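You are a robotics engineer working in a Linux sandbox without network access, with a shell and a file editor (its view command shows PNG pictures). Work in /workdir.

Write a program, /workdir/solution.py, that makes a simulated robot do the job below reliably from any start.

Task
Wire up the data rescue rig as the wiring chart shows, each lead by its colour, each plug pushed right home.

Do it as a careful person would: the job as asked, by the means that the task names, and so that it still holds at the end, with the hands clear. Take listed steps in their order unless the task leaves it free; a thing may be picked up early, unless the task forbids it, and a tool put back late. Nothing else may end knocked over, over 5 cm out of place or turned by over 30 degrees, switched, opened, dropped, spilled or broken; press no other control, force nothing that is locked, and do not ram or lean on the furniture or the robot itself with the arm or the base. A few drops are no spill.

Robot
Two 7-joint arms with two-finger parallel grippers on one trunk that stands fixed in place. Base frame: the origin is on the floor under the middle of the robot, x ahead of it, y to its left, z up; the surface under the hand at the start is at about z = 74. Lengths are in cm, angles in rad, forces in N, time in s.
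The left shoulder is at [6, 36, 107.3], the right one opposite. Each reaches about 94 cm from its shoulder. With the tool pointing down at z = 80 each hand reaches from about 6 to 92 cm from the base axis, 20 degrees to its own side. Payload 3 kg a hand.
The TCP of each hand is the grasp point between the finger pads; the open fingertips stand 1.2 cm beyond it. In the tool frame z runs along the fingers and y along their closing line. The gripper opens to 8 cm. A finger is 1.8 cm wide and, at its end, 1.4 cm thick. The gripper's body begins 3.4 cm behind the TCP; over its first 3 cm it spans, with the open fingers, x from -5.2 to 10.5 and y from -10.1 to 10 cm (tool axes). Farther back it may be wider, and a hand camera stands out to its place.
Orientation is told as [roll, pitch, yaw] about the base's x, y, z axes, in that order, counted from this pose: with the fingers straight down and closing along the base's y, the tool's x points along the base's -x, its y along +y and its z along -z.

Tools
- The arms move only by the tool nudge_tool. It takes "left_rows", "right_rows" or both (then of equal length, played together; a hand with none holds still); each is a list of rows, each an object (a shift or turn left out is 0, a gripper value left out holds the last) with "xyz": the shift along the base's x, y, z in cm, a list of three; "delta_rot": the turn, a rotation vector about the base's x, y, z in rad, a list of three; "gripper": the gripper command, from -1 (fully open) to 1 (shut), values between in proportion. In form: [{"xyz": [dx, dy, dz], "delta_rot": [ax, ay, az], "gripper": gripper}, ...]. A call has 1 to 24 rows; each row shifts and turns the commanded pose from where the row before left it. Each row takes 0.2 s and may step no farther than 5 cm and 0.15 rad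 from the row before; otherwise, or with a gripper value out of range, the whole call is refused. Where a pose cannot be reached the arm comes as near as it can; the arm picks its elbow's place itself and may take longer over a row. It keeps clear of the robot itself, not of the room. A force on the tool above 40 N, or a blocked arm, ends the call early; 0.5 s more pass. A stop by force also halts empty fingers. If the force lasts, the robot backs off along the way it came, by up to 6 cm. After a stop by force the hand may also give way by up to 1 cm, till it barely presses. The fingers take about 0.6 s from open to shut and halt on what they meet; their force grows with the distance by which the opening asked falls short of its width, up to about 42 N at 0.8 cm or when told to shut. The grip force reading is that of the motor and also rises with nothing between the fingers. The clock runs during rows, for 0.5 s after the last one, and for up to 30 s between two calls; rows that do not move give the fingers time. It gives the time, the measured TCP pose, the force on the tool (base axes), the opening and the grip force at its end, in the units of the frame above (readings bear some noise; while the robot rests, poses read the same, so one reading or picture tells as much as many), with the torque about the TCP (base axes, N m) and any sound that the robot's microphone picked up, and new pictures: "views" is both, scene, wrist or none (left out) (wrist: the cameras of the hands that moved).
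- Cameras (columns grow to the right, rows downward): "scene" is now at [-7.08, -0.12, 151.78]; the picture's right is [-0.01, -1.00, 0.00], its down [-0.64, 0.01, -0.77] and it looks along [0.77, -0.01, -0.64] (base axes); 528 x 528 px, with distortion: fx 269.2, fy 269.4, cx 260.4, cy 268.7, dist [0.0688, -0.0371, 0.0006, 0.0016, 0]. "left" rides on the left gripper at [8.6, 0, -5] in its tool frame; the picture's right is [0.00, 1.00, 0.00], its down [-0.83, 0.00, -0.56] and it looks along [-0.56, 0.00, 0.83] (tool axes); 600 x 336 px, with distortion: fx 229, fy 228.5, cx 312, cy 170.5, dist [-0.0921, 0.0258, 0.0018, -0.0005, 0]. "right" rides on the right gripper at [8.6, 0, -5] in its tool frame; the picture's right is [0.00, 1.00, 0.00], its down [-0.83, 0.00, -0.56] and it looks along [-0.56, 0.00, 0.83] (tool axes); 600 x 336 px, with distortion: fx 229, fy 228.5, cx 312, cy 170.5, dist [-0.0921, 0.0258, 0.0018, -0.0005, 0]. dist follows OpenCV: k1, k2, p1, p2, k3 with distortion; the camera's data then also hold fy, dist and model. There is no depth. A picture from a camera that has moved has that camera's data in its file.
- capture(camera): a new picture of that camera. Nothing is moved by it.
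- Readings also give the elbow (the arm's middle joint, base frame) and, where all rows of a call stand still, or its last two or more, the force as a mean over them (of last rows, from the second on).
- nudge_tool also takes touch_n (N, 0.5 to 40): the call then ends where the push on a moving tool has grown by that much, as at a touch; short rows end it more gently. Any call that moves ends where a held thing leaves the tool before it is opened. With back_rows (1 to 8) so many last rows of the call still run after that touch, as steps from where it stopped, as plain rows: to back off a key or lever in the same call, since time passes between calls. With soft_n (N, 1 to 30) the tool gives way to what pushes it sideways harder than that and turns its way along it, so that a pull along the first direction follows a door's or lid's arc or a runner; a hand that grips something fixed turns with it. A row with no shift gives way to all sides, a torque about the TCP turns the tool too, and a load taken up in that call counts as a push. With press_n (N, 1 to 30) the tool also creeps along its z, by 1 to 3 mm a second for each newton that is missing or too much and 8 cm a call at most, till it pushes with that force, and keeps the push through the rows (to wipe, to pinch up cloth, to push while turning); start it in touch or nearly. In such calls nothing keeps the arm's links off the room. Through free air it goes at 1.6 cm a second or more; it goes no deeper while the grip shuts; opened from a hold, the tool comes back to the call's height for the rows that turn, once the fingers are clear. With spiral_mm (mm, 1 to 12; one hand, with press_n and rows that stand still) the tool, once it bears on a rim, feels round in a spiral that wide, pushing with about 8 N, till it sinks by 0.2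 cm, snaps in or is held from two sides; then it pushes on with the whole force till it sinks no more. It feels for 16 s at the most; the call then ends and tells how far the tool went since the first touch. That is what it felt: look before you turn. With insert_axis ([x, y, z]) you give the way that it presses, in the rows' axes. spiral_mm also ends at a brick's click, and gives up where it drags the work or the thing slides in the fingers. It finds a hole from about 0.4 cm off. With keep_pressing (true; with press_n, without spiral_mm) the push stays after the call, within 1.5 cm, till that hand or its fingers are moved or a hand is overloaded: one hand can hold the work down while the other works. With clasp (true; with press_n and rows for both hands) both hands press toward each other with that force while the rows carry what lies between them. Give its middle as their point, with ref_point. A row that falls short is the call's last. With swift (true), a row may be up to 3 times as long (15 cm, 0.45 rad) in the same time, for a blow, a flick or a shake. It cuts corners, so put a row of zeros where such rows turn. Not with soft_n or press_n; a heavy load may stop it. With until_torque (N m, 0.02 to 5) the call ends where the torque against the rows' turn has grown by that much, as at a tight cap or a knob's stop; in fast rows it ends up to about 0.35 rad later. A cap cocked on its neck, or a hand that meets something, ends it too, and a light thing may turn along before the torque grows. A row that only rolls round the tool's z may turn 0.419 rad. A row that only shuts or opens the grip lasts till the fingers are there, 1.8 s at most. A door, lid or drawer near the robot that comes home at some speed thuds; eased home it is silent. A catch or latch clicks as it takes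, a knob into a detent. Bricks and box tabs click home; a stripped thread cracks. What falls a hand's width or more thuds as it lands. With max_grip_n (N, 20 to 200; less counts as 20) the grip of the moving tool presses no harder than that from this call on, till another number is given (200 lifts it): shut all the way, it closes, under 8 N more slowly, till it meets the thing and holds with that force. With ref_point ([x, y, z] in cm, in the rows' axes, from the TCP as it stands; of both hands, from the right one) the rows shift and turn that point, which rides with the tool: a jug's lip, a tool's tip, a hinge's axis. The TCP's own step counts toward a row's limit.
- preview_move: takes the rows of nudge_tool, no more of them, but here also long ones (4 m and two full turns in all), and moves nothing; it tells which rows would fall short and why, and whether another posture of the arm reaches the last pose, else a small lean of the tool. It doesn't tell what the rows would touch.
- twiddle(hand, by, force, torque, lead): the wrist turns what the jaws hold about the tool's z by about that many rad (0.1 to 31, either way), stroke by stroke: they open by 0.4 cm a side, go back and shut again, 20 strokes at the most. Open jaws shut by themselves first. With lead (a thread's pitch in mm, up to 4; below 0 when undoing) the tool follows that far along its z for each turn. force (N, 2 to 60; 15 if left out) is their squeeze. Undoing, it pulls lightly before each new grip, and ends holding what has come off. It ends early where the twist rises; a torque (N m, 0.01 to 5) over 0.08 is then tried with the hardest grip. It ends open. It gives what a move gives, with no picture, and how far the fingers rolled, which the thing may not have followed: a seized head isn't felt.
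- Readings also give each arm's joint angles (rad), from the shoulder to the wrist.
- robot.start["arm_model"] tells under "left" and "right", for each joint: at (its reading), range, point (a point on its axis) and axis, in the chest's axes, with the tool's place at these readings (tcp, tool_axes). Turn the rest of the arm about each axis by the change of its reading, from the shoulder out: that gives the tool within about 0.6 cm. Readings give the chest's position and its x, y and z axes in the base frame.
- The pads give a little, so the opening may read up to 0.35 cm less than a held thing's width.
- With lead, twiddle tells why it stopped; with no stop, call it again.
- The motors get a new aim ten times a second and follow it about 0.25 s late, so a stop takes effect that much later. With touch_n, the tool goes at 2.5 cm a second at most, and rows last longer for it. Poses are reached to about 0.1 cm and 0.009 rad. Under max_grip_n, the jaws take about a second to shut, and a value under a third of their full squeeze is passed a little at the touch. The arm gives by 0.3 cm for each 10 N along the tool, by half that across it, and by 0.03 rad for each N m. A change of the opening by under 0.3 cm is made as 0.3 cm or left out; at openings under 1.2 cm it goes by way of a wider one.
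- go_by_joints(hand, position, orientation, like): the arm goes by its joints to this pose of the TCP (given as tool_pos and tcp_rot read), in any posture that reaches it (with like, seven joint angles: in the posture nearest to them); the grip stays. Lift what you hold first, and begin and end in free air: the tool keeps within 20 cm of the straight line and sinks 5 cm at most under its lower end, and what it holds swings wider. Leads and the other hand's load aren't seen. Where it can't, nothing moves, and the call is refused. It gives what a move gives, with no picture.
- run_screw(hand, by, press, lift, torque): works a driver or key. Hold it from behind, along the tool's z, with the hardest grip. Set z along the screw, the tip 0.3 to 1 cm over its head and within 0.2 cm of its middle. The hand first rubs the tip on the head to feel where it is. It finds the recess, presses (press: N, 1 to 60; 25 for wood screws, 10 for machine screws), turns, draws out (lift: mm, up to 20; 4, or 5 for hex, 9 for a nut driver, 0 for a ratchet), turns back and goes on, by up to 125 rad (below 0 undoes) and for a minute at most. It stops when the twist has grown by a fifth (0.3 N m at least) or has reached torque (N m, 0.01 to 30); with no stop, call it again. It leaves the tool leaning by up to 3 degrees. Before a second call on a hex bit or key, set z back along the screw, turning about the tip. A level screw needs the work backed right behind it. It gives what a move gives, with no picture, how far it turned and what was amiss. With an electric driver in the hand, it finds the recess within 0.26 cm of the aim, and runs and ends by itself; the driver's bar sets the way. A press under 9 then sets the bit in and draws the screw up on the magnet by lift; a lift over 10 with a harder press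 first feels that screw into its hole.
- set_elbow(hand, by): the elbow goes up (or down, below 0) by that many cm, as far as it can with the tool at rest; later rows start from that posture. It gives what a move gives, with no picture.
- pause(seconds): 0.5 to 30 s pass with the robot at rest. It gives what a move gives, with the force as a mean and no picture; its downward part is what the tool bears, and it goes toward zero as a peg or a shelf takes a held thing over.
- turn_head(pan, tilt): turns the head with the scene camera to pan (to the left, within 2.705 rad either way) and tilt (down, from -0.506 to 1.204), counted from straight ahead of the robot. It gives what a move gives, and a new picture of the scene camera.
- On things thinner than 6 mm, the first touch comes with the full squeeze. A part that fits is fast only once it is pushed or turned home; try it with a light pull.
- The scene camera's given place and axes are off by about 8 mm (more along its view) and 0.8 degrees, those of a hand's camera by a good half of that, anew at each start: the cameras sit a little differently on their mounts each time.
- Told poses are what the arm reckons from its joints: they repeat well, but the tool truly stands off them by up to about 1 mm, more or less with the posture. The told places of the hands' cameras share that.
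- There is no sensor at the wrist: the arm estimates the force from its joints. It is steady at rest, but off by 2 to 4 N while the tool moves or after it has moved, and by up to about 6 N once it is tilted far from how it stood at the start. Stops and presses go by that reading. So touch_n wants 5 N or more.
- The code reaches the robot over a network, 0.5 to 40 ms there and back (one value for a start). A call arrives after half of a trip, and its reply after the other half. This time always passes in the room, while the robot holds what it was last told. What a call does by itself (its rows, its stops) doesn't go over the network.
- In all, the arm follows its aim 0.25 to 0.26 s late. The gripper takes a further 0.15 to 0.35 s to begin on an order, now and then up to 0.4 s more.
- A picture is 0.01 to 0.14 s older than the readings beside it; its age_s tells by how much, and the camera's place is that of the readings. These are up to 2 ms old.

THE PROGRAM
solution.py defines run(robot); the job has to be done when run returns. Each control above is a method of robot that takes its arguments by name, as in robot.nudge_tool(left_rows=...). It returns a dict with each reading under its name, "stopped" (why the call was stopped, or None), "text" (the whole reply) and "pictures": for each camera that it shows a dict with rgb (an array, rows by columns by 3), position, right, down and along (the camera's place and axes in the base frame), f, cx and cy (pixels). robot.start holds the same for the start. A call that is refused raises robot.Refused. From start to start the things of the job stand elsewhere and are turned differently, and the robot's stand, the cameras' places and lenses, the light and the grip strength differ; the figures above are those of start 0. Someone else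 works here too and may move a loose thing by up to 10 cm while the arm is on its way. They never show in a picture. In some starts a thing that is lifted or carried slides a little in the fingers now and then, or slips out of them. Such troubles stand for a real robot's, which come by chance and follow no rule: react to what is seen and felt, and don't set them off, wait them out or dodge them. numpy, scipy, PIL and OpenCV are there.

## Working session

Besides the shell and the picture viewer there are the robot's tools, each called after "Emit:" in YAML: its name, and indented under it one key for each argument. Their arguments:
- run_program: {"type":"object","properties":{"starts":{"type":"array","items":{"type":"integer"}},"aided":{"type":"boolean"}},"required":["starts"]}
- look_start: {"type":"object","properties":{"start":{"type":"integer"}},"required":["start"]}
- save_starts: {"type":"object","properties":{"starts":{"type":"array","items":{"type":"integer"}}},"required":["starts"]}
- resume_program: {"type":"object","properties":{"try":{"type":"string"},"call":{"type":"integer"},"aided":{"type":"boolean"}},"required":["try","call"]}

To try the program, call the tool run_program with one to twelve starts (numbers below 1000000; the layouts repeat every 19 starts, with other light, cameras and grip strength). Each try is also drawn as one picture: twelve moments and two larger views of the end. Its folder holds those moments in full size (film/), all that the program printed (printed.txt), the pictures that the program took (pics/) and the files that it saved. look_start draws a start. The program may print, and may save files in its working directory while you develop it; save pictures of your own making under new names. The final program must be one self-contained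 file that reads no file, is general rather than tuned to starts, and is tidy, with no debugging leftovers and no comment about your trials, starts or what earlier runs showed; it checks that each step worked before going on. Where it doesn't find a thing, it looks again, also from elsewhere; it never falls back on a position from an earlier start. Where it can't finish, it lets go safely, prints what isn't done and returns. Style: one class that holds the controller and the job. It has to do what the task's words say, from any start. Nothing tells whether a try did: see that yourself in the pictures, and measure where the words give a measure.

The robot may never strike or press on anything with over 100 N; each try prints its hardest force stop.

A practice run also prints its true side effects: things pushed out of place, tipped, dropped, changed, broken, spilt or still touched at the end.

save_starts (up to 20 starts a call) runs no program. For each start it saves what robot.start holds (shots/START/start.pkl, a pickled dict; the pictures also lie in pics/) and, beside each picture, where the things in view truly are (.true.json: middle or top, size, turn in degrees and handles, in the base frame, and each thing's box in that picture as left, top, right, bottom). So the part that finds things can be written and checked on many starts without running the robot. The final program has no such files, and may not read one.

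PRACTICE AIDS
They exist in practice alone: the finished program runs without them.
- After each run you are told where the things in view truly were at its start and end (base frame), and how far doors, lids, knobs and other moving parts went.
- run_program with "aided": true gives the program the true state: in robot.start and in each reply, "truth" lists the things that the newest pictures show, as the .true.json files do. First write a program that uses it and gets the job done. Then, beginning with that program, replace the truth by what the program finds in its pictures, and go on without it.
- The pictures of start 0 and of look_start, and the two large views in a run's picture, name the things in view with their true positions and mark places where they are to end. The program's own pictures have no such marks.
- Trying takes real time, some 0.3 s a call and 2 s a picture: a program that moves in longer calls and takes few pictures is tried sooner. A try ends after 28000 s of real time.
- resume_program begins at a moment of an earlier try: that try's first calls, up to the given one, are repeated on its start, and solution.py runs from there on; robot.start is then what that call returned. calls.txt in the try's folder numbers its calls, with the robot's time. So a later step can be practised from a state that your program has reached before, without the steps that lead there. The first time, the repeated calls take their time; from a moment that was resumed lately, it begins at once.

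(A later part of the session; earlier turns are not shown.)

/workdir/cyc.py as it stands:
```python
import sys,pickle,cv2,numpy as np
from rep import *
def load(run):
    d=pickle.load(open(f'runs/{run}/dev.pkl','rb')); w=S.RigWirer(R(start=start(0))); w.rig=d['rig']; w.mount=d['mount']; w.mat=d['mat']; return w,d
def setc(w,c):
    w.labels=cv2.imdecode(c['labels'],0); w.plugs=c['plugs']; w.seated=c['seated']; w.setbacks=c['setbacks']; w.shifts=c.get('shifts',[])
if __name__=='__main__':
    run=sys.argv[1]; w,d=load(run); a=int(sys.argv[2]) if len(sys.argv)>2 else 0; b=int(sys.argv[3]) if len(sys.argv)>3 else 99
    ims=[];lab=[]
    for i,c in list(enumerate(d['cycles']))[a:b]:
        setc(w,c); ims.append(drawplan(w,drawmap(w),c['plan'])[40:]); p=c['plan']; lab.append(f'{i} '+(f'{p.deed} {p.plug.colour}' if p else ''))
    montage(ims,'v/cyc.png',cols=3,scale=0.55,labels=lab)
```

Emit:
run_program:
  starts: [1012,1013,1014,1015,1016,1017,1018,1030,1049,1026,1020,1024]

```text
start 1012: the program ran to its end; ended at 611 s after 408 calls; force stops 0; side effects: none; picture: runs/055_start1012/film.png
truly, at the start (base frame, cm): red lead middle [45.3, 10.4, 74.3]; red plug middle [47.3, 32.4, 74.6], turned -5.0 degrees; red plug middle [43.2, -11.5, 74.6], turned 175.0 degrees; yellow lead middle [59.1, 8.7, 74.3]; yellow plug middle [58.3, 34.2, 74.6], turned 2.0 degrees; yellow plug middle [59.9, -16.8, 74.6], turned -178.0 degrees; blue lead middle [56.6, -6.6, 74.2]; blue plug middle [53.1, 15.1, 74.5], turned 9.0 degrees; blue plug middle [60.3, -28.3, 74.5], turned -171.0 degrees; green lead middle [54.0, -17.7, 74.3]; green plug middle [57.3, 4.2, 74.7], turned -9.0 degrees; green plug middle [50.8, -39.7, 74.6], turned 172.0 degrees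; cleaning pen middle [59.9, 44.7, 80.3], turned -90.0 degrees; screen cleaner middle [53.3, 44.7, 79.6], turned -90.0 degrees; swab tube middle [56.6, 51.3, 79.7], turned -90.0 degrees; air blower middle [63.2, 51.3, 80.5], turned -90.0 degrees
truly, at the end (base frame, cm): red lead middle [51.2, 16.9, 75.6]; red plug middle [62.2, 25.3, 77.2], turned -90.0 degrees; red plug middle [62.2, 7.7, 77.2], turned -90.0 degrees; yellow lead middle [50.4, 5.7, 75.2]; yellow plug middle [62.2, 17.7, 77.2], turned -90.0 degrees; yellow plug middle [62.2, -7.8, 77.2], turned -90.0 degrees; blue lead middle [51.0, -5.4, 75.6]; blue plug middle [62.2, 1.3, 77.2], turned -90.0 degrees; blue plug middle [62.2, -12.6, 77.2], turned -90.0 degrees; green lead middle [50.8, -27.7, 75.5]; green plug middle [62.4, -22.2, 77.2], turned -90.0 degrees; green plug middle [62.4, -31.1, 77.2], turned -90.0 degrees; soft brush middle [50.0, 51.3, 79.9], turned -90.0 degrees; swab tube middle [56.6, 51.3, 79.7], turned -90.0 degrees; screen cleaner middle [53.3, 44.7, 79.6], turned -90.0 degrees; lithium cell middle [56.5, -59.7, 75.3], turned -90.0 degrees
All eight plugs are home.
 0:g-g. 1:r-g 2:g-g. 3:d-b. 4:g-y. 5:g-r. 6:g-r. 7:r-y 8:g-y. 9:c-b 10:g-b. p0.00 p-0.03 p0.02 p0.00 p-0.04 p0.07 p0.02 p-0.02

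start 1013: the program ran to its end; ended at 812 s after 542 calls; force stops 0; side effects: none; picture: runs/055_start1013/film.png
truly, at the start (base frame, cm): red lead middle [44.4, 4.3, 74.3]; red plug middle [42.9, 26.2, 74.6], turned 4.0 degrees; red plug middle [45.8, -17.7, 74.6], turned -176.0 degrees; yellow lead middle [58.9, 13.2, 74.3]; yellow plug middle [58.0, 38.7, 74.6], turned 2.0 degrees; yellow plug middle [60.7, -12.3, 74.6], turned -173.0 degrees; blue lead middle [57.3, -0.3, 74.4]; blue plug middle [62.3, 21.1, 74.5], turned -14.0 degrees; blue plug middle [53.7, -22.0, 74.5], turned 173.0 degrees; green lead middle [59.0, -12.5, 74.3]; green plug middle [60.4, 9.6, 74.6], turned -4.0 degrees; green plug middle [57.6, -34.7, 74.6], turned 176.0 degrees; cleaning pen middle [59.9, 49.7, 80.3], turned -90.0 degrees; screen cleaner middle [53.3, 49.7, 79.6], turned -90.0 degrees; lithium cell middle [56.5, -54.7, 75.3], turned -90.0 degrees; lithium cell middle [61.7, -54.7, 75.3], turned 90.0 degrees
truly, at the end (base frame, cm): red lead middle [51.2, 21.7, 75.5]; red plug middle [62.2, 30.3, 77.2], turned -90.0 degrees; red plug middle [62.2, 12.7, 77.2], turned -90.0 degrees; yellow lead middle [51.0, 9.7, 75.4]; yellow plug middle [62.2, 22.7, 77.2], turned -90.0 degrees; yellow plug middle [62.2, -2.8, 77.2], turned -90.0 degrees; blue lead middle [51.2, -0.5, 75.5]; blue plug middle [62.2, 6.3, 77.2], turned -90.0 degrees; blue plug middle [62.2, -7.6, 77.2], turned -90.0 degrees; green lead middle [50.9, -21.5, 75.3]; green plug middle [62.4, -17.1, 77.2], turned -90.0 degrees; green plug middle [62.4, -26.1, 77.2], turned -90.0 degrees; soft brush middle [50.0, 56.3, 79.9], turned -90.0 degrees; screen cleaner middle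 [53.3, 49.7, 79.6], turned -90.0 degrees; swab tube middle [56.6, 56.3, 79.7], turned -90.0 degrees; cleaning pen middle [59.9, 49.7, 80.3], turned -90.0 degrees
Setback: the yellow plug does not go into cloner 19 V
Setback: stopped in row 12 (right hand): the force on the tool changed by as much as was asked; the commanded pose now lies on the row's line, as far along as the tool got
All eight plugs are home.
 0:g-r. 1:g-y. 2:g-r. 3:r-y 4:g-yxxxx! L1.00 5:d-b. 6:c-b 7:g-b. 8:r-g 9:d-gx. 10:c-g! 11:g-g. 12:c-y 13:c-y 14:g-y. p0.07 p-0.03 p0.00 p0.02 p0.00 p0.01 p0.06 p-0.00

start 1014: the program ran to its end; ended at 626 s after 409 calls; force stops 0; side effects: none; picture: runs/055_start1014/film.png
truly, at the start (base frame, cm): red lead middle [45.6, 1.9, 74.3]; red plug middle [46.0, 23.9, 74.6], turned -1.0 degrees; red plug middle [45.2, -20.1, 74.6], turned 179.0 degrees; yellow lead middle [57.5, 6.2, 74.3]; yellow plug middle [54.3, 31.5, 74.6], turned 7.0 degrees; yellow plug middle [60.7, -19.1, 74.6], turned -173.0 degrees; blue lead middle [47.8, -16.4, 74.2]; blue plug middle [52.0, 5.2, 74.5], turned -11.0 degrees; blue plug middle [43.8, -38.0, 74.5], turned 169.0 degrees; green lead middle [55.7, -14.4, 74.3]; green plug middle [54.5, 7.6, 74.6], turned 8.0 degrees; green plug middle [55.0, -36.6, 74.6], turned 177.0 degrees; lithium cell middle [56.5, -59.7, 75.3], turned -90.0 degrees; lithium cell middle [61.7, -59.7, 75.3], turned 90.0 degrees; lithium cell middle [66.9, -59.7, 75.3], turned -90.0 degrees; wiring chart middle [84.3, -4.8, 87.3], turned -90.0 degrees
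truly, at the end (base frame, cm): red lead middle [51.2, 16.8, 75.5]; red plug middle [62.2, 25.3, 77.2], turned -90.0 degrees; red plug middle [62.2, 7.7, 77.2], turned -90.0 degrees; yellow lead middle [51.5, 5.2, 75.3]; yellow plug middle [62.2, 17.7, 77.2], turned -90.0 degrees; yellow plug middle [62.2, -7.8, 77.2], turned -90.0 degrees; blue lead middle [51.3, -7.1, 75.5]; blue plug middle [62.2, 1.3, 77.2], turned -90.0 degrees; blue plug middle [62.2, -12.6, 77.2], turned -90.0 degrees; green lead middle [52.0, -30.1, 75.7]; green plug middle [62.4, -22.2, 77.2], turned -90.0 degrees; green plug middle [62.4, -31.1, 77.2], turned -90.0 degrees; soft brush middle [50.0, 51.3, 79.9], turned -90.0 degrees; swab tube middle [56.6, 51.3, 79.7], turned -90.0 degrees; screen cleaner middle [53.3, 44.7, 79.6], turned -90.0 degrees; lithium cell middle [56.5, -59.7, 75.3], turned -90.0 degrees
All eight plugs are home.
 0:g-r. 1:g-y. 2:g-r. 3:r-y 4:g-y. 5:g-b. 6:c-b 7:g-b. 8:r-g 9:d-g. 10:g-g. p0.01 p-0.02 p0.03 p-0.01 p0.02 p-0.03 p-0.01 p-0.02

start 1015: the program ran to its end; ended at 704 s after 455 calls; force stops 0; side effects: none; picture: runs/055_start1015/film.png
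truly, at the start (base frame, cm): red lead middle [44.8, 16.9, 74.3]; red plug middle [44.0, 39.0, 74.6], turned 2.0 degrees; red plug middle [45.5, -5.1, 74.6], turned -178.0 degrees; yellow lead middle [49.2, 7.9, 74.3]; yellow plug middle [49.3, 33.4, 74.6], turned 0.0 degrees; yellow plug middle [49.2, -17.7, 74.6], turned 180.0 degrees; blue lead middle [58.5, -3.6, 74.3]; blue plug middle [55.0, 18.1, 74.5], turned 7.0 degrees; blue plug middle [62.2, -25.3, 74.5], turned -174.0 degrees; green lead middle [59.3, -14.7, 74.3]; green plug middle [59.3, 6.8, 74.6], turned 12.0 degrees; green plug middle [60.1, -35.4, 74.6], turned -153.0 degrees; cleaning pen middle [59.9, 49.7, 80.3], turned -90.0 degrees; screen cleaner middle [53.3, 49.7, 79.6], turned -90.0 degrees; swab tube middle [56.6, 56.3, 79.7], turned -90.0 degrees; soft brush middle [50.0, 56.3, 79.9], turned -90.0 degrees
truly, at the end (base frame, cm): red lead middle [52.1, 24.2, 75.7]; red plug middle [62.2, 30.3, 77.2], turned -90.0 degrees; red plug middle [62.2, 12.7, 77.2], turned -90.0 degrees; yellow lead middle [50.3, 10.1, 75.4]; yellow plug middle [62.2, 22.7, 77.2], turned -90.0 degrees; yellow plug middle [62.2, -2.8, 77.2], turned -90.0 degrees; blue lead middle [51.1, -1.6, 75.5]; blue plug middle [62.2, 6.3, 77.2], turned -90.0 degrees; blue plug middle [62.2, -7.6, 77.2], turned -90.0 degrees; green lead middle [51.8, -24.9, 75.7]; green plug middle [62.4, -17.2, 77.2], turned -90.0 degrees; green plug middle [62.4, -26.1, 77.2], turned -90.0 degrees; soft brush middle [50.0, 56.3, 79.9], turned -90.0 degrees; screen cleaner middle [53.3, 49.7, 79.6], turned -90.0 degrees; swab tube middle [56.6, 56.3, 79.7], turned -90.0 degrees; cleaning pen middle [59.9, 49.7, 80.3], turned -90.0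 degrees
Setback: the right hand did not get down to its place
All eight plugs are home.
 0:g-y. 1:g-y. 2:d-r. 3:g-r. 4:r-b 5:c-b! 6:r-b 7:d-b. 8:c-g 9:d-g. 10:c-g 11:g-g. 12:c-b 13:g-b. p0.02 p-0.03 p-0.01 p-0.05 p-0.03 p-0.05 p0.08 p0.10

start 1016: the program ran to its end; ended at 844 s after 523 calls; force stops 0; side effects: none; picture: runs/055_start1016/film.png
truly, at the start (base frame, cm): red lead middle [50.9, 6.2, 74.5]; red plug middle [57.8, 27.1, 74.6], turned -15.0 degrees; red plug middle [46.3, -15.1, 74.6], turned 180.0 degrees; yellow lead middle [45.3, -1.9, 74.3]; yellow plug middle [46.5, 23.6, 74.6], turned -3.0 degrees; yellow plug middle [44.1, -27.4, 74.6], turned 177.0 degrees; blue lead middle [47.2, -14.4, 74.3]; blue plug middle [37.6, 2.7, 72.3], turned 66.0 degrees; blue plug middle [47.0, -35.5, 74.5], turned 167.0 degrees; green lead middle [58.8, -16.5, 74.3]; green plug middle [60.6, 5.7, 74.6], turned -5.0 degrees; green plug middle [57.0, -38.6, 74.6], turned 175.0 degrees; screen cleaner middle [53.3, 39.7, 79.6], turned -90.0 degrees; cleaning pen middle [59.9, 39.7, 80.3], turned -90.0 degrees
truly, at the end (base frame, cm): red lead middle [51.2, 11.4, 75.5]; red plug middle [62.2, 20.3, 77.2], turned -90.0 degrees; red plug middle [62.2, 2.7, 77.2], turned -90.0 degrees; yellow lead middle [51.3, -2.6, 75.4]; yellow plug middle [62.2, 12.7, 77.2], turned -90.0 degrees; yellow plug middle [62.2, -12.8, 77.2], turned -90.0 degrees; blue lead middle [56.1, -7.4, 76.7]; blue plug middle [62.2, -3.7, 77.3], turned -90.0 degrees; blue plug middle [62.2, -17.6, 77.2], turned -90.0 degrees; green lead middle [51.2, -33.8, 75.5]; green plug middle [62.4, -27.1, 77.2], turned -90.0 degrees; green plug middle [62.4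, -36.1, 77.2], turned -90.0 degrees; soft brush middle [50.0, 46.3, 79.9], turned -90.0 degrees; swab tube middle [56.6, 46.3, 79.7], turned -90.0 degrees; screen cleaner middle [53.3, 39.7, 79.6], turned -90.0 degrees; lithium cell middle [56.5, -64.7, 75.3], turned -90.0 degrees
Setback: the left hand fell short
All eight plugs are home.
 0:c-b 1:g-r. 2:g-y. 3:g-y. 4:c-r 5:g-r. 6:c-b 7:d-b. 8:r-g 9:d-g. 10:c-g 11:g-g. 12:r-b 13:r-b 14:c-b 15:c-b 16:c-b 17:g-b.! p-0.02 p-0.04 p0.06 p0.04 p-0.03 p0.03 p0.02 p0.02

start 1017: the program ran to its end; ended at 709 s after 451 calls; force stops 0; side effects: none; picture: runs/055_start1017/film.png
truly, at the start (base frame, cm): red lead middle [48.0, 17.3, 74.3]; red plug middle [51.8, 39.0, 74.6], turned -10.0 degrees; red plug middle [44.2, -4.4, 74.6], turned 170.0 degrees; yellow lead middle [52.8, -4.5, 74.3]; yellow plug middle [50.5, 21.0, 74.6], turned 5.0 degrees; yellow plug middle [54.9, -29.9, 74.6], turned -177.0 degrees; blue lead middle [55.5, -1.5, 74.4]; blue plug middle [56.0, 20.3, 74.5], turned 0.0 degrees; blue plug middle [52.6, -23.1, 74.6], turned 172.0 degrees; green lead middle [55.8, -11.9, 74.4]; green plug middle [58.2, 8.7, 74.6], turned 17.0 degrees; green plug middle [47.4, -32.0, 74.6], turned 163.0 degrees; cleaning pen middle [59.9, 49.7, 80.3], turned -90.0 degrees; screen cleaner middle [53.3, 49.7, 79.6], turned -90.0 degrees; lithium cell middle [56.5, -54.7, 75.3], turned -90.0 degrees; lithium cell middle [61.7, -54.7, 75.3], turned 90.0 degrees
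truly, at the end (base frame, cm): red lead middle [51.2, 21.6, 75.6]; red plug middle [62.2, 30.3, 77.2], turned -90.0 degrees; red plug middle [62.2, 12.7, 77.2], turned -90.0 degrees; yellow lead middle [50.9, 11.8, 75.3]; yellow plug middle [62.2, 22.7, 77.2], turned -90.0 degrees; yellow plug middle [62.2, -2.8, 77.2], turned -90.0 degrees; blue lead middle [51.1, -1.1, 75.6]; blue plug middle [62.2, 6.3, 77.2], turned -90.0 degrees; blue plug middle [62.2, -7.6, 77.2], turned -90.0 degrees; green lead middle [51.1, -23.9, 75.5]; green plug middle [62.4, -17.2, 77.2], turned -90.0 degrees; green plug middle [62.4, -26.1, 77.2], turned -90.0 degrees; soft brush middle [50.0, 56.3, 79.9], turned -90.0 degrees; screen cleaner middle [53.3, 49.7, 79.6], turned -90.0 degrees; swab tube middle [56.6, 56.3, 79.7], turned -90.0 degrees; cleaning pen middle [59.9, 49.7, 80.3], turned -90.0 degrees
All eight plugs are home.
 0:g-r. 1:d-y. 2:c-r 3:g-r. 4:d-g. 5:c-y 6:d-b. 7:c-b 8:g-b. 9:c-g 10:g-g. 11:c-y 12:g-y. p0.04 p0.03 p0.10 p0.04 p0.07 p-0.02 p0.04 p0.04

start 1018: the program ran to its end; ended at 704 s after 448 calls; force stops 0; side effects: none; picture: runs/055_start1018/film.png
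truly, at the start (base frame, cm): red lead middle [48.4, -1.6, 74.3]; red plug middle [47.8, 20.4, 74.6], turned 2.0 degrees; red plug middle [48.9, -23.6, 74.6], turned -179.0 degrees; yellow lead middle [52.2, 8.0, 74.3]; yellow plug middle [52.3, 33.5, 74.6], turned 0.0 degrees; yellow plug middle [52.3, -17.5, 74.6], turned -180.0 degrees; blue lead middle [61.1, -3.6, 74.2]; blue plug middle [63.4, 18.3, 74.5], turned -6.0 degrees; blue plug middle [58.9, -25.5, 74.5], turned 174.0 degrees; green lead middle [64.2, -15.3, 74.3]; green plug middle [63.2, 6.9, 74.6], turned 2.0 degrees; green plug middle [65.1, -37.5, 74.6], turned -178.0 degrees; screen cleaner middle [58.3, 49.7, 79.6], turned -90.0 degrees; cleaning pen middle [64.9, 49.7, 80.3], turned -90.0 degrees; soft brush middle [55.0, 56.3, 79.9], turned -90.0 degrees
truly, at the end (base frame, cm): red lead middle [56.2, 21.4, 75.5]; red plug middle [67.2, 30.3, 77.2], turned -90.0 degrees; red plug middle [67.2, 12.7, 77.2], turned -90.0 degrees; yellow lead middle [55.3, 8.9, 75.5]; yellow plug middle [67.2, 22.7, 77.2], turned -90.0 degrees; yellow plug middle [67.2, -2.8, 77.2], turned -90.0 degrees; blue lead middle [56.3, -2.2, 75.5]; blue plug middle [67.2, 6.3, 77.2], turned -90.0 degrees; blue plug middle [67.2, -7.6, 77.2], turned -90.0 degrees; green lead middle [56.3, -24.2, 75.5]; green plug middle [67.4, -17.2, 77.2], turned -90.0 degrees; green plug middle [67.4, -26.1, 77.2], turned -90.0 degrees; soft brush middle [55.0, 56.3, 79.9], turned -90.0 degrees; screen cleaner middle [58.3, 49.7, 79.6], turned -90.0 degrees; swab tube middle [61.6, 56.3, 79.7], turned -90.0 degrees; cleaning pen middle [64.9, 49.7, 80.3], turned -90.0 degrees
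All eight plugs are home.
 0:g-r. 1:g-r. 2:d-y. 3:r-b 4:d-b. 5:c-b 6:g-b. 7:B-g 8:d-g. 9:c-g 10:g-g. 11:c-y 12:g-y. p0.00 p0.08 p0.04 p0.02 p0.04 p0.03 p0.01 p-0.03

start 1030: the program ran to its end; ended at 681 s after 447 calls; force stops 0; side effects: none; picture: runs/055_start1030/film.png
truly, at the start (base frame, cm): red lead middle [49.8, 4.1, 74.4]; red plug middle [55.5, 25.3, 74.6], turned -15.0 degrees; red plug middle [43.4, -16.8, 74.6], turned 163.0 degrees; yellow lead middle [50.3, 7.0, 74.3]; yellow plug middle [49.4, 32.5, 74.6], turned 2.0 degrees; yellow plug middle [51.4, -18.5, 74.6], turned -178.0 degrees; blue lead middle [60.8, -10.3, 74.2]; blue plug middle [60.6, 11.7, 74.5], turned 1.0 degrees; blue plug middle [61.1, -32.3, 74.5], turned -179.0 degrees; green lead middle [54.1, -7.0, 74.3]; green plug middle [55.2, 15.2, 74.6], turned -3.0 degrees; green plug middle [53.1, -29.2, 74.6], turned 177.0 degrees; screen cleaner middle [53.3, 54.7, 79.6], turned -90.0 degrees; cleaning pen middle [59.9, 54.7, 80.3], turned -90.0 degrees
truly, at the end (base frame, cm): red lead middle [53.8, 22.8, 75.9]; red plug middle [62.2, 35.3, 77.2], turned -91.0 degrees; red plug middle [62.2, 17.7, 77.2], turned -90.0 degrees; yellow lead middle [50.4, 14.5, 75.2]; yellow plug middle [62.2, 27.7, 77.2], turned -90.0 degrees; yellow plug middle [62.2, 2.2, 77.2], turned -90.0 degrees; blue lead middle [51.7, 2.1, 75.6]; blue plug middle [62.2, 11.3, 77.2], turned -90.0 degrees; blue plug middle [62.2, -2.6, 77.2], turned -90.0 degrees; green lead middle [52.2, -20.3, 75.7]; green plug middle [62.4, -12.1, 77.2], turned -90.0 degrees; green plug middle [62.4, -21.1, 77.2], turned -90.0 degrees; soft brush middle [50.0, 61.3, 79.9], turned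 -90.0 degrees; screen cleaner middle [53.3, 54.7, 79.6], turned -90.0 degrees; swab tube middle [56.6, 61.3, 79.7], turned -90.0 degrees; cleaning pen middle [59.9, 54.7, 80.3], turned -90.0 degrees
All eight plugs are home.
 0:g-r. 1:d-y. 2:c-r 3:g-y. 4:g-r. 5:B-b 6:g-b. 7:r-g 8:d-g. 9:g-g. 10:r-b 11:c-b 12:g-b. p-0.02 p-0.08 p-0.02 p0.08 p-0.02 p-0.05 p-0.05 p0.03

start 1049: the program ran to its end; ended at 757 s after 481 calls; force stops 0; side effects: none; picture: runs/055_start1049/film.png
truly, at the start (base frame, cm): red lead middle [49.8, 4.1, 74.4]; red plug middle [55.5, 25.2, 74.6], turned -15.0 degrees; red plug middle [43.4, -16.9, 74.6], turned 163.0 degrees; yellow lead middle [50.3, 7.0, 74.3]; yellow plug middle [49.5, 32.5, 74.6], turned 2.0 degrees; yellow plug middle [51.4, -18.5, 74.6], turned -178.0 degrees; blue lead middle [60.8, -10.3, 74.2]; blue plug middle [60.6, 11.7, 74.5], turned 1.0 degrees; blue plug middle [61.1, -32.3, 74.5], turned -179.0 degrees; green lead middle [54.1, -7.0, 74.3]; green plug middle [55.2, 15.1, 74.6], turned -3.0 degrees; green plug middle [53.1, -29.2, 74.6], turned 177.0 degrees; lithium cell middle [61.7, -49.7, 75.3], turned 90.0 degrees; lithium cell middle [56.5, -49.7, 75.3], turned -90.0 degrees; lithium cell middle [66.9, -49.7, 75.3], turned -90.0 degrees
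truly, at the end (base frame, cm): red lead middle [54.6, 22.3, 75.8]; red plug middle [62.2, 35.3, 77.2], turned 90.0 degrees; red plug middle [62.2, 17.7, 77.2], turned -90.0 degrees; yellow lead middle [50.3, 13.5, 75.3]; yellow plug middle [62.2, 27.7, 77.2], turned -90.0 degrees; yellow plug middle [62.2, 2.2, 77.2], turned -90.0 degrees; blue lead middle [51.5, 2.6, 75.6]; blue plug middle [62.2, 11.3, 77.2], turned -90.0 degrees; blue plug middle [62.2, -2.6, 77.2], turned -90.0 degrees; green lead middle [51.9, -20.1, 75.8]; green plug middle [62.4, -12.2, 77.2], turned -90.0 degrees; green plug middle [62.4, -21.1, 77.2], turned -90.0 degrees; soft brush middle [50.0, 61.3, 79.9], turned -90.0 degrees; screen cleaner middle [53.3, 54.7, 79.6], turned -90.0 degrees; swab tube middle [56.6, 61.3, 79.7], turned -90.0 degrees; cleaning pen middle [59.9, 54.7, 80.3], turned -90.0 degrees
Setback: stopped in row 10 (left hand): the force on the tool changed by as much as was asked; the commanded pose now lies on the row's line, as far along as the tool got
All eight plugs are home.
 0:g-r. 1:d-y. 2:c-r 3:g-y. 4:g-r. 5:B-b 6:g-b. 7:c-g 8:d-g. 9:g-gT1.31. 10:r-b 11:c-b! A0.21 12:g-b. p-0.04 p0.06 p0.07 p0.04 p-0.03 p0.07 p0.08 p0.00

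start 1026: the program ran to its end; ended at 658 s after 433 calls; force stops 0; side effects: none; picture: runs/055_start1026/film.png
truly, at the start (base frame, cm): red lead middle [58.3, 14.7, 74.3]; red plug middle [57.6, 36.7, 74.6], turned 2.0 degrees; red plug middle [59.1, -7.3, 74.6], turned -178.0 degrees; yellow lead middle [47.4, 7.7, 74.3]; yellow plug middle [46.6, 33.2, 74.6], turned 2.0 degrees; yellow plug middle [48.3, -17.8, 74.6], turned -178.0 degrees; blue lead middle [53.2, -3.2, 74.2]; blue plug middle [53.5, 18.8, 74.5], turned -1.0 degrees; blue plug middle [53.0, -25.2, 74.5], turned 179.0 degrees; green lead middle [55.4, -16.5, 74.3]; green plug middle [55.1, 5.7, 74.6], turned 1.0 degrees; green plug middle [55.8, -38.7, 74.6], turned -179.0 degrees; cleaning pen middle [59.9, 49.7, 80.3], turned -90.0 degrees; screen cleaner middle [53.3, 49.7, 79.6], turned -90.0 degrees; swab tube middle [56.6, 56.3, 79.7], turned -90.0 degrees; air blower middle [63.2, 56.3, 80.5], turned -90.0 degrees
truly, at the end (base frame, cm): red lead middle [51.6, 23.6, 75.9]; red plug middle [62.2, 30.3, 77.3], turned -90.0 degrees; red plug middle [62.2, 12.7, 77.2], turned -94.0 degrees; yellow lead middle [50.2, 10.0, 75.5]; yellow plug middle [62.2, 22.7, 77.2], turned -90.0 degrees; yellow plug middle [62.2, -2.8, 77.1], turned -90.0 degrees; blue lead middle [51.5, 1.2, 75.6]; blue plug middle [62.2, 6.3, 77.2], turned -90.0 degrees; blue plug middle [62.2, -7.5, 77.2], turned -90.0 degrees; green lead middle [50.9, -22.9, 75.5]; green plug middle [62.4, -17.1, 77.2], turned -90.0 degrees; green plug middle [62.4, -26.1, 77.2], turned -90.0 degrees; soft brush middle [50.0, 56.3, 79.9], turned -90.0 degrees; screen cleaner middle [53.3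, 49.7, 79.6], turned -90.0 degrees; swab tube middle [56.6, 56.3, 79.7], turned -90.0 degrees; cleaning pen middle [59.9, 49.7, 80.3], turned -90.0 degrees
All eight plugs are home.
 0:g-y. 1:g-y. 2:d-g. 3:c-g 4:g-g. 5:c-b 6:d-b. 7:g-b. 8:r-r 9:d-r. 10:c-r 11:g-r. p-0.00 p-0.05 p-0.00 p0.08 p0.01 p-0.04 p0.05 p0.04

start 1020: the program ran to its end; ended at 918 s after 558 calls; force stops 1, the hardest at 40 N; side effects: none; picture: runs/055_start1020/film.png
truly, at the start (base frame, cm): red lead middle [56.2, -1.8, 74.3]; red plug middle [61.2, 19.6, 74.6], turned -12.0 degrees; red plug middle [51.8, -23.4, 74.6], turned 168.0 degrees; yellow lead middle [65.3, 2.9, 74.3]; yellow plug middle [66.3, 28.4, 74.6], turned -2.0 degrees; yellow plug middle [64.5, -22.6, 74.6], turned 178.0 degrees; blue lead middle [55.8, -24.3, 74.2]; blue plug middle [57.5, -2.3, 74.5], turned -6.0 degrees; blue plug middle [54.6, -46.2, 74.5], turned 177.0 degrees; green lead middle [61.6, -13.3, 74.3]; green plug middle [61.0, 8.9, 74.6], turned 2.0 degrees; green plug middle [62.2, -35.5, 74.6], turned -178.0 degrees; screen cleaner middle [58.3, 39.7, 79.6], turned -90.0 degrees; cleaning pen middle [64.9, 39.7, 80.3], turned -90.0 degrees; soft brush middle [55.0, 46.3, 79.9], turned -90.0 degrees; swab tube middle [61.6, 46.3, 79.7], turned -90.0 degrees
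truly, at the end (base frame, cm): red lead middle [57.7, 7.9, 75.6]; red plug middle [67.2, 20.3, 77.2], turned -90.0 degrees; red plug middle [67.2, 2.7, 77.2], turned -90.0 degrees; yellow lead middle [55.8, -1.2, 75.5]; yellow plug middle [67.2, 12.7, 77.2], turned -87.0 degrees; yellow plug middle [67.2, -12.8, 77.2], turned -90.0 degrees; blue lead middle [56.1, -9.4, 75.5]; blue plug middle [67.2, -3.7, 77.2], turned -90.0 degrees; blue plug middle [67.2, -17.6, 77.2], turned -90.0 degrees; green lead middle [55.8, -31.8, 75.5]; green plug middle [67.4, -27.2, 77.2], turned -90.0 degrees; green plug middle [67.4, -36.1, 77.2], turned -90.0 degrees; soft brush middle [55.0, 46.3, 79.9], turned -90.0 degrees; swab tube middle [61.6, 46.3, 79.7], turned -90.0 degrees; screen cleaner middle [58.3, 39.7, 79.6], turned -90.0 degrees; lithium cell middle [61.5, -64.7, 75.3], turned -90.0 degrees
Setback: the green plug could not be turned flat
Setback: stopped in row 10 (right hand): the force on the tool changed by as much as was asked; the commanded pose now lies on the row's line, as far along as the tool got
All eight plugs are home.
 0:r-g 1:g-gT1.64! 2:g-r. 3:r-r 4:g-r. 5:B-g 6:r-y 7:d-g. 8:B-g! 9:g-g. 10:d-y. 11:r-y 12:c-y 13:g-y. 14:c-b 15:d-b. 16:c-b 17:c-b 18:c-b 19:g-b. p0.08 p0.02 p0.03 p0.04 p0.01 p0.02 p0.01 p-0.00

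start 1024: the program ran to its end; ended at 689 s after 464 calls; force stops 0; side effects: none; picture: runs/055_start1024/film.png
truly, at the start (base frame, cm): red lead middle [46.0, 13.0, 74.3]; red plug middle [46.4, 35.0, 74.6], turned -1.0 degrees; red plug middle [45.6, -9.0, 74.6], turned 179.0 degrees; yellow lead middle [55.7, 15.3, 74.3]; yellow plug middle [61.2, 40.2, 74.6], turned -12.0 degrees; yellow plug middle [50.3, -9.7, 74.6], turned 168.0 degrees; blue lead middle [49.9, -2.0, 74.2]; blue plug middle [54.3, 19.6, 74.5], turned -11.0 degrees; blue plug middle [45.6, -23.5, 74.5], turned 169.0 degrees; green lead middle [60.8, -5.6, 74.3]; green plug middle [61.1, 16.6, 74.6], turned -1.0 degrees; green plug middle [60.4, -27.8, 74.6], turned 179.0 degrees; cleaning pen middle [59.9, 49.7, 80.3], turned -90.0 degrees; screen cleaner middle [53.3, 49.7, 79.6], turned -90.0 degrees; wiring chart middle [88.8, 5.5, 87.3], turned -87.0 degrees; swab tube middle [56.6, 56.3, 79.7], turned -90.0 degrees
truly, at the end (base frame, cm): red lead middle [51.2, 22.1, 75.5]; red plug middle [62.2, 30.3, 77.2], turned -90.0 degrees; red plug middle [62.2, 12.7, 77.2], turned -90.0 degrees; yellow lead middle [53.9, 13.1, 75.5]; yellow plug middle [62.2, 22.7, 77.2], turned -90.0 degrees; yellow plug middle [62.2, -2.8, 77.2], turned 78.0 degrees; blue lead middle [51.0, -1.3, 75.6]; blue plug middle [62.2, 6.3, 77.2], turned -90.0 degrees; blue plug middle [62.2, -7.6, 77.2], turned -90.0 degrees; green lead middle [51.4, -24.2, 75.5]; green plug middle [62.4, -17.2, 77.2], turned -90.0 degrees; green plug middle [62.4, -26.1, 77.2], turned -90.0 degrees; soft brush middle [50.0, 56.3, 79.9], turned -90.0 degrees; screen cleaner middle [53.3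, 49.7, 79.6], turned -90.0 degrees; swab tube middle [56.6, 56.3, 79.7], turned -90.0 degrees; cleaning pen middle [59.9, 49.7, 80.3], turned -90.0 degrees
Setback: the blue plug does not go into dock DATA
All eight plugs are home.
 0:g-y. 1:g-r. 2:g-r. 3:g-y. 4:d-b. 5:g-bxxxx! L1.00 6:g-b. 7:r-g 8:d-g. 9:c-g 10:g-g. p0.10 p-0.03 p0.03 p0.03 p0.02 p0.02 p0.04 p0.07
```

```bash
cd /workdir && awk '/^CYCLE 4 /,/^CYCLE 5 /' runs/055_start1013/log.txt | cut -c1-170 | grep -v "^     [0-9.]* left" | sed 's/\[[-0-9. ]*\] *$//' | head -90
```

```text
CYCLE 4 t 195.2 pic 32 cpu 0.1 seats r-0.18 y-0.06 r-0.00
  plugs [('y', -12.8, -11.4, -82.1, 0.0, 0.19), ('b', -11.2, -21.2, -67.6, 0.0, 0.1), ('b', -1.9, 19.1, 65.1, 0.0, 0.13), ('g', -4.5, 6.5, 48.6, 0.0, 0.09), ('g', -6.0, -
  PLAN grasp yellow [-12.79 -11.43   0.6    0.     0.   -82.1 ] cost 0.9 {'socket': 'cloner 19 V', 'hand': 'left', 'gap': 0.42, 'draw': None, 'covered': np.False_}
     198.8 right [-26.6  -57.27  30.13   0.11  -0.23   0.02] lag [ 0.09  0.14 -0.13] F [ 1. -1. -0.] 8.01 
   fit pic 36 yellow guess [-12.79 -11.43   0.6    0.     0.   -82.1 ] -> [-12.84 -11.29   0.6    0.     0.   -82.76] 0.2
     grip left 1.08 44.3  
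   fit pic 37 yellow guess [-6.42 -2.76  3.29 -0.    0.   -0.04] -> [-6.42 -2.65  3.29 -0.    0.   -0.04] 0.37
   fit pic 37 yellow guess [-6.42 -2.76  3.29 -0.    0.   -0.04] -> [-6.42 -2.7   3.86 -0.    6.13 -0.04] 0.19
   start push 
   push (False, np.float64(-0.84951848035799))
   fit pic 38 yellow guess [-4.06 -2.74  3.3  -0.   -0.06  0.07] -> [-4.06 -2.71  3.3  -0.   -0.06  0.07] 0.16
   fit pic 38 yellow guess [-4.06 -2.74  3.3  -0.   -0.06  0.07] -> [-4.06 -2.7   3.06 -0.   -7.39  0.07] 0.13
   start push 
   push (False, np.float64(0.18000191469173332))
   fit pic 39 yellow guess [-5.07 -2.71  3.34  0.11 -0.06  0.1 ] -> [-5.07 -2.71  3.34  0.11 -0.06  0.1 ] 0.14
   fit pic 39 yellow guess [-5.07 -2.71  3.34  0.11 -0.06  0.1 ] -> [-5.07 -2.7   3.14  0.11 -7.95  0.1 ] 0.13
   start push 
   push (False, np.float64(-0.019980967830478313))
   fit pic 40 yellow guess [-4.89 -2.7   3.54 -0.   -0.06  0.07] -> [-4.89 -2.69  3.54 -0.   -0.06  0.07] 0.18
   fit pic 40 yellow guess [-4.89 -2.7   3.54 -0.   -0.06  0.07] -> [-4.89 -2.69  3.29 -0.   -5.26  0.07] 0.13
   start push 
   push (False, np.float64(-0.2121717780406458))
  TROUBLE the yellow plug does not go into cloner 19 V
     grip left 2.28 0.1  
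     277.4 right [-7.55 -2.9  16.13 -0.11 24.81  0.19] lag [ 0.05  0.1  -0.13] F [ 0. -0.  2.] 8.01 
   fit pic 45 yellow guess [-1.4 -2.8  3.2  0.  -0.   0. ] -> [-7.47 -2.8   3.2   0.   -0.    0.03] 1.0
   second look cloner 19 V (array([-6.07,  0.  ,  0.  ,  0.  ,  0.  ,  0.  ]), 1.0)
CYCLE 5 t 277.4 pic 41 cpu 0.1 seats r-0.16 y-0.07 r-0.00
```

```bash
cd /workdir && awk '/^CYCLE 5 /,/^CYCLE 6 /' runs/055_start1024/log.txt | cut -c1-170 | sed 's/\[[-0-9. ]*\] *$//' | head -100; cat t43.py
```

```text
CYCLE 5 t 266.6 pic 40 cpu 0.0 seats y-0.09 r0.02 r-0.17 y-0.02 b-0.14
  plugs [('b', -13.6, 8.7, 85.3, 0.0, 0.14), ('g', -3.1, -27.5, -90.2, 0.0, 0.09), ('g', -2.4, 16.4, 88.3, 0.0, 0.14)]
  PLAN grasp blue [-13.59   8.72   0.5    0.     0.    85.34] cost 1.2 {'socket': 'dock DATA', 'hand': 'right', 'gap': 0.42, 'draw': None, 'covered': np.False_}
     271.8 left [-26.59  57.05  30.02   0.29   0.17  -0.18] lag [-0.06 -0.14 -0.02] F [-2. -1.  1.] 8.0 
     275.6 right [-13.7   12.37   9.18   0.29   9.91  85.48] lag [ 0.4  -0.16 -0.18] F [ 1. -0.  1.] 2.7 
   fit pic 44 blue guess [-13.59   8.72   0.5    0.     0.    85.34] -> [-13.64   8.72   0.5    0.     0.    84.77] 0.09
     277.2 right [-14.07   8.52   9.16   0.11  -6.07  85.02] lag [ 0.4  -0.15 -0.16] F [1. 0. 1.] 2.7 
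     278.4 right [-14.06   8.52   4.49   0.11  -6.02  85.02] lag [ 0.39 -0.15 -0.18] F [2. 0. 1.] 2.7 
     281.1 right [-13.68   8.37   1.68   0.11  -6.02  85.02] lag [ 0.4  -0.15 -0.15] F [1. 1. 1.] 2.7 
     grip right 1.6 29.8  
     290.4 right [-7.06  6.39  4.57  0.29 -6.07 -0.12] lag [ 0.42 -0.09 -0.17] F [ 2. -1.  1.] 1.6 
   fit pic 45 blue guess [-6.71  6.39  3.37  0.17 -0.06 -0.1 ] -> [-6.71  6.46  3.37  0.17 -0.06 -0.1 ] 0.39
   fit pic 45 blue guess [-6.71  6.39  3.37  0.17 -0.06 -0.1 ] -> [-6.71  6.5   3.8   0.17  1.93 -0.1 ] 0.15
     291.8 right [-4.63  6.31  4.12  0.11 -7.91 -0.12] lag [ 0.46 -0.12 -0.16] F [-0. -1.  1.] 1.6 
     293.3 right [-3.59  6.16  3.9   0.11 -7.91 -0.12] lag [ 0.48 -0.09 -0.11] F [-0. -2.  1.] 1.6 
   start push 
     294.2 right [-3.41  6.21  4.04  0.11 -7.79 -0.12] lag [ 0.55 -0.12 -0.22] F [-4. -2.  3.] 1.6 
     295.2 right [-3.41  6.24  4.02  0.   -7.79 -0.12] lag [ 0.8  -0.15 -0.2 ] F [-9. -3.  5.] 1.6 
     296.1 right [-3.2   6.28  4.02  0.   -7.62 -0.06] lag [ 0.84 -0.18 -0.2 ] F [-11.  -4.   3.] 1.6 
     297.1 right [-3.18  6.29  3.98 -0.11 -7.39 -0.  ] lag [ 1.07 -0.19 -0.16] F [-16.  -5.   4.] 1.6 
     298.1 right [-3.19  6.27  3.96  0.11 -7.79  0.23] lag [ 0.83 -0.17 -0.14] F [-10.  -2.   3.] 1.6 
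   push (False, np.float64(-0.5081523673522517))
     299.7 right [-5.64  6.3   4.17  0.11 -8.08  0.11] lag [ 0.47 -0.11 -0.21] F [ 1. -1. -0.] 1.6 
   fit pic 46 blue guess [-4.76  6.41  3.41  0.   -0.08  0.11] -> [-4.76  6.41  3.41  0.   -0.08  0.11] 0.16
   fit pic 46 blue guess [-4.76  6.41  3.41  0.   -0.08  0.11] -> [-4.76  6.4   3.32  0.   -4.56  0.11] 0.16
     300.8 right [-5.12  6.29  4.15  0.   -8.08  0.11] lag [ 0.44 -0.1  -0.19] F [ 0. -0.  0.] 1.6 
     302.3 right [-4.14  6.21  3.92  0.   -8.08  0.11] lag [ 0.5  -0.12 -0.16] F [-0.  0.  0.] 1.6 
   start push 
     303.3 right [-3.88  6.2   3.9   0.   -8.08  0.11] lag [ 0.49 -0.12 -0.12] F [-0. -0.  0.] 1.6 
     304.2 right [-3.63  6.19  3.89  0.   -8.08  0.11] lag [ 0.49 -0.11 -0.11] F [-0. -1.  0.] 1.6 
     305.2 right [-3.39  6.21  3.92  0.   -8.08  0.11] lag [ 0.5  -0.13 -0.14] F [-2. -1.  0.] 1.6 
     306.1 right [-3.24  6.26  3.93  0.   -8.02  0.11] lag [ 0.6  -0.17 -0.15] F [-4. -2.  0.] 1.6 
     307.0 right [-3.21  6.28  3.94 -0.11 -7.91 -0.  ] lag [ 0.82 -0.19 -0.16] F [-9. -3.  2.] 1.6 
     308.0 right [-3.2   6.28  3.91 -0.11 -7.68  0.11] lag [ 1.06 -0.19 -0.13] F [-16.  -5.   3.] 1.6 
     308.9 right [-3.11  6.28  3.79 -0.23 -7.39  0.23] lag [ 1.22 -0.19 -0.01] F [-19.  -5.   3.] 1.6 
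     309.9 right [-3.09  6.3   3.74 -0.17 -7.28  0.11] lag [ 1.45 -0.21  0.04] F [-25.  -7.   3.] 1.6 
     310.8 right [-2.95  6.34  3.73 -0.17 -7.22  0.11] lag [ 1.56 -0.25  0.05] F [-28.  -8.   4.] 1.6 
     311.8 right [-2.94  6.32  3.73  0.   -7.39  0.23] lag [ 0.95 -0.23  0.05] F [-10.  -1.  -3.] 1.6 
   push (False, np.float64(0.2299037948845184))
     313.5 right [-6.14  6.31  4.13  0.   -8.08  0.11] lag [ 0.46 -0.12 -0.17] F [ 1. -0.  1.] 1.6 
   fit pic 47 blue guess [-5.49  6.42  3.37 -0.11 -0.08  0.09] -> [-5.49  6.38  3.37 -0.11 -0.08  0.09] 0.17
   fit pic 47 blue guess [-5.49  6.42  3.37 -0.11 -0.08  0.09] -> [-5.49  6.38  3.29 -0.11 -7.76  0.09] 0.14
     314.7 right [-4.92  6.37  4.33  0.   -8.08  0.11] lag [ 0.47 -0.15 -0.17] F [ 0. -1.  0.] 1.6 
     316.2 right [-3.83  6.25  4.14  0.   -8.08  0.11] lag [ 0.45 -0.18 -0.16] F [ 0. -0.  0.] 1.6 
   start push 
     317.2 right [-3.57  6.14  4.16  0.   -8.08  0.11] lag [ 0.44 -0.08 -0.17] F [-0. -0.  1.] 1.6 
     318.1 right [-3.4   6.16  4.17  0.   -8.08  0.11] lag [ 0.52 -0.1  -0.18] F [ 1. -1.  0.] 1.6 
     319.1 right [-3.29  6.19  4.08  0.   -7.91  0.11] lag [ 0.66 -0.12 -0.09] F [-4. -1.  1.] 1.6 
     320.0 right [-3.07  6.24  4.03 -0.11 -7.68  0.23] lag [ 0.69 -0.17 -0.04] F [-5. -0. -0.] 1.6 
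     321.0 right [-2.98  6.26  4.04  0.   -7.68  0.23] lag [ 0.85 -0.19 -0.05] F [-9. -1.  1.] 1.6 
     321.9 right [-2.92  6.26  4.04 -0.11 -7.62  0.11] lag [ 1.04 -0.19 -0.05] F [-14.  -3.   3.] 1.6 
     322.9 right [-2.91  6.25  4.03  0.   -7.68  0.28] lag [ 0.83 -0.18 -0.04] F [-9.  0.  1.] 1.6 
   push (False, np.float64(0.030106557511071497))
     324.6 right [-5.88  6.36  4.32  0.11 -8.14  0.11] lag [ 0.43 -0.14 -0.16] F [2. 0. 1.] 1.6 
   fit pic 48 blue guess [-5.26  6.44  3.56  0.   -0.13  0.11] -> [-5.26  6.44  3.56  0.   -0.13  0.11] 0.17
   fit pic 48 blue guess [-5.26  6.44  3.56  0.   -0.13  0.11] -> [-5.26  6.43  3.45  0.   -2.73  0.11] 0.15
     325.8 right [-4.88  6.33  3.85  0.   -8.14  0.11] lag [ 0.46 -0.11 -0.09] F [1. 1. 1.] 1.6 
     327.4 right [-3.8   6.22  3.85  0.   -8.14  0.11] lag [ 0.44 -0.11 -0.19] F [-0. -0.  1.] 1.6 
   start push 
     328.3 right [-3.56  6.2   3.79  0.   -8.14  0.11] lag [ 0.45 -0.09 -0.17] F [-0. -2.  1.] 1.6 
     329.3 right [-3.33  6.2   3.82  0.   -8.14  0.11] lag [ 0.47 -0.08 -0.2 ] F [-0. -1.  1.] 1.6 
     330.2 right [-3.3   6.29  3.77  0.   -7.91 -0.  ] lag [ 0.69 -0.17 -0.15] F [-5. -2.  2.] 1.6 
     331.1 right [-3.29  6.32  3.77 -0.11 -7.68  0.11] lag [ 0.93 -0.2  -0.15] F [-13.  -4.   4.] 1.6 
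     332.1 right [-3.28  6.34  3.73 -0.23 -7.62  0.23] lag [ 1.17 -0.22 -0.11] F [-18.  -5.   5.] 1.6 
     333.0 right [-3.28  6.33  3.72 -0.11 -7.62  0.28] lag [ 0.88 -0.21 -0.1 ] F [-12.  -2.   2.] 1.6 
   push (False, np.float64(-0.36015424028997556))
     334.8 right [-5.83  6.33  3.97  0.11 -8.14  0.11] lag [ 0.41 -0.11 -0.21] F [ 2. -0. -1.] 1.6 
  TROUBLE the blue plug does not go into dock DATA
     338.6 right [-13.95   6.29   4.99  -0.17  -6.19   0.11] lag [ 0.45 -0.07 -0.23] F [ 2. -0.  1.] 1.6 
     340.3 right [-13.97   6.32   1.99   0.23  -6.25  -0.  ] lag [ 0.47 -0.1  -0.2 ] F [ 1. -0.  0.] 1.6 
     grip right 2.8 0.1  
     343.2 right [-14.02   6.31  16.17   0.23  -6.25  -0.  ] lag [ 0.52 -0.09 -0.17] F [ 2. -1.  0.] 2.8 
     351.9 right [-26.77 -56.89  30.26   0.23   0.11   0.23] lag [ 0.34 -0.2  -0.26] F [ 0. -1.  0.] 8.0 
     353.1 left [-7.53  6.48 16.1  -0.06 24.98 -0.12] lag [ 0.03 -0.18 -0.1 ] F [-3. -2. -1.] 8.0 
   fit pic 53 blue guess [-1.4  6.3  3.2  0.  -0.   0. ] -> [ 3.51  6.51  3.2   0.   -0.   -1.46] 1.0
   second look dock DATA (array([ 4.91,  0.21,  0.  ,  0.  ,  0.  , -0.03]), 1.0)
CYCLE 6 t 353.1 pic 49 cpu 0.3 seats y-0.08 r0.02 r-0.12 y-0.01 b-0.14
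from cyc import *
ims=[];lab=[]
for a in sys.argv[1:]:
    run,ns=a.split(':'); w,d=load(run); F=pics(run)
    for n in map(int,ns.split(',')):
        f=[f for f in d['fits'] if f[0]==n][-1]; v=view(w,F[n])
        ims.append(outline(w,v,f[1],f[3],half=4.5,size=380)); lab.append('%s %d'%(run[4:],n))
montage(ims,'v/a.png',cols=4,scale=1,labels=lab)
```

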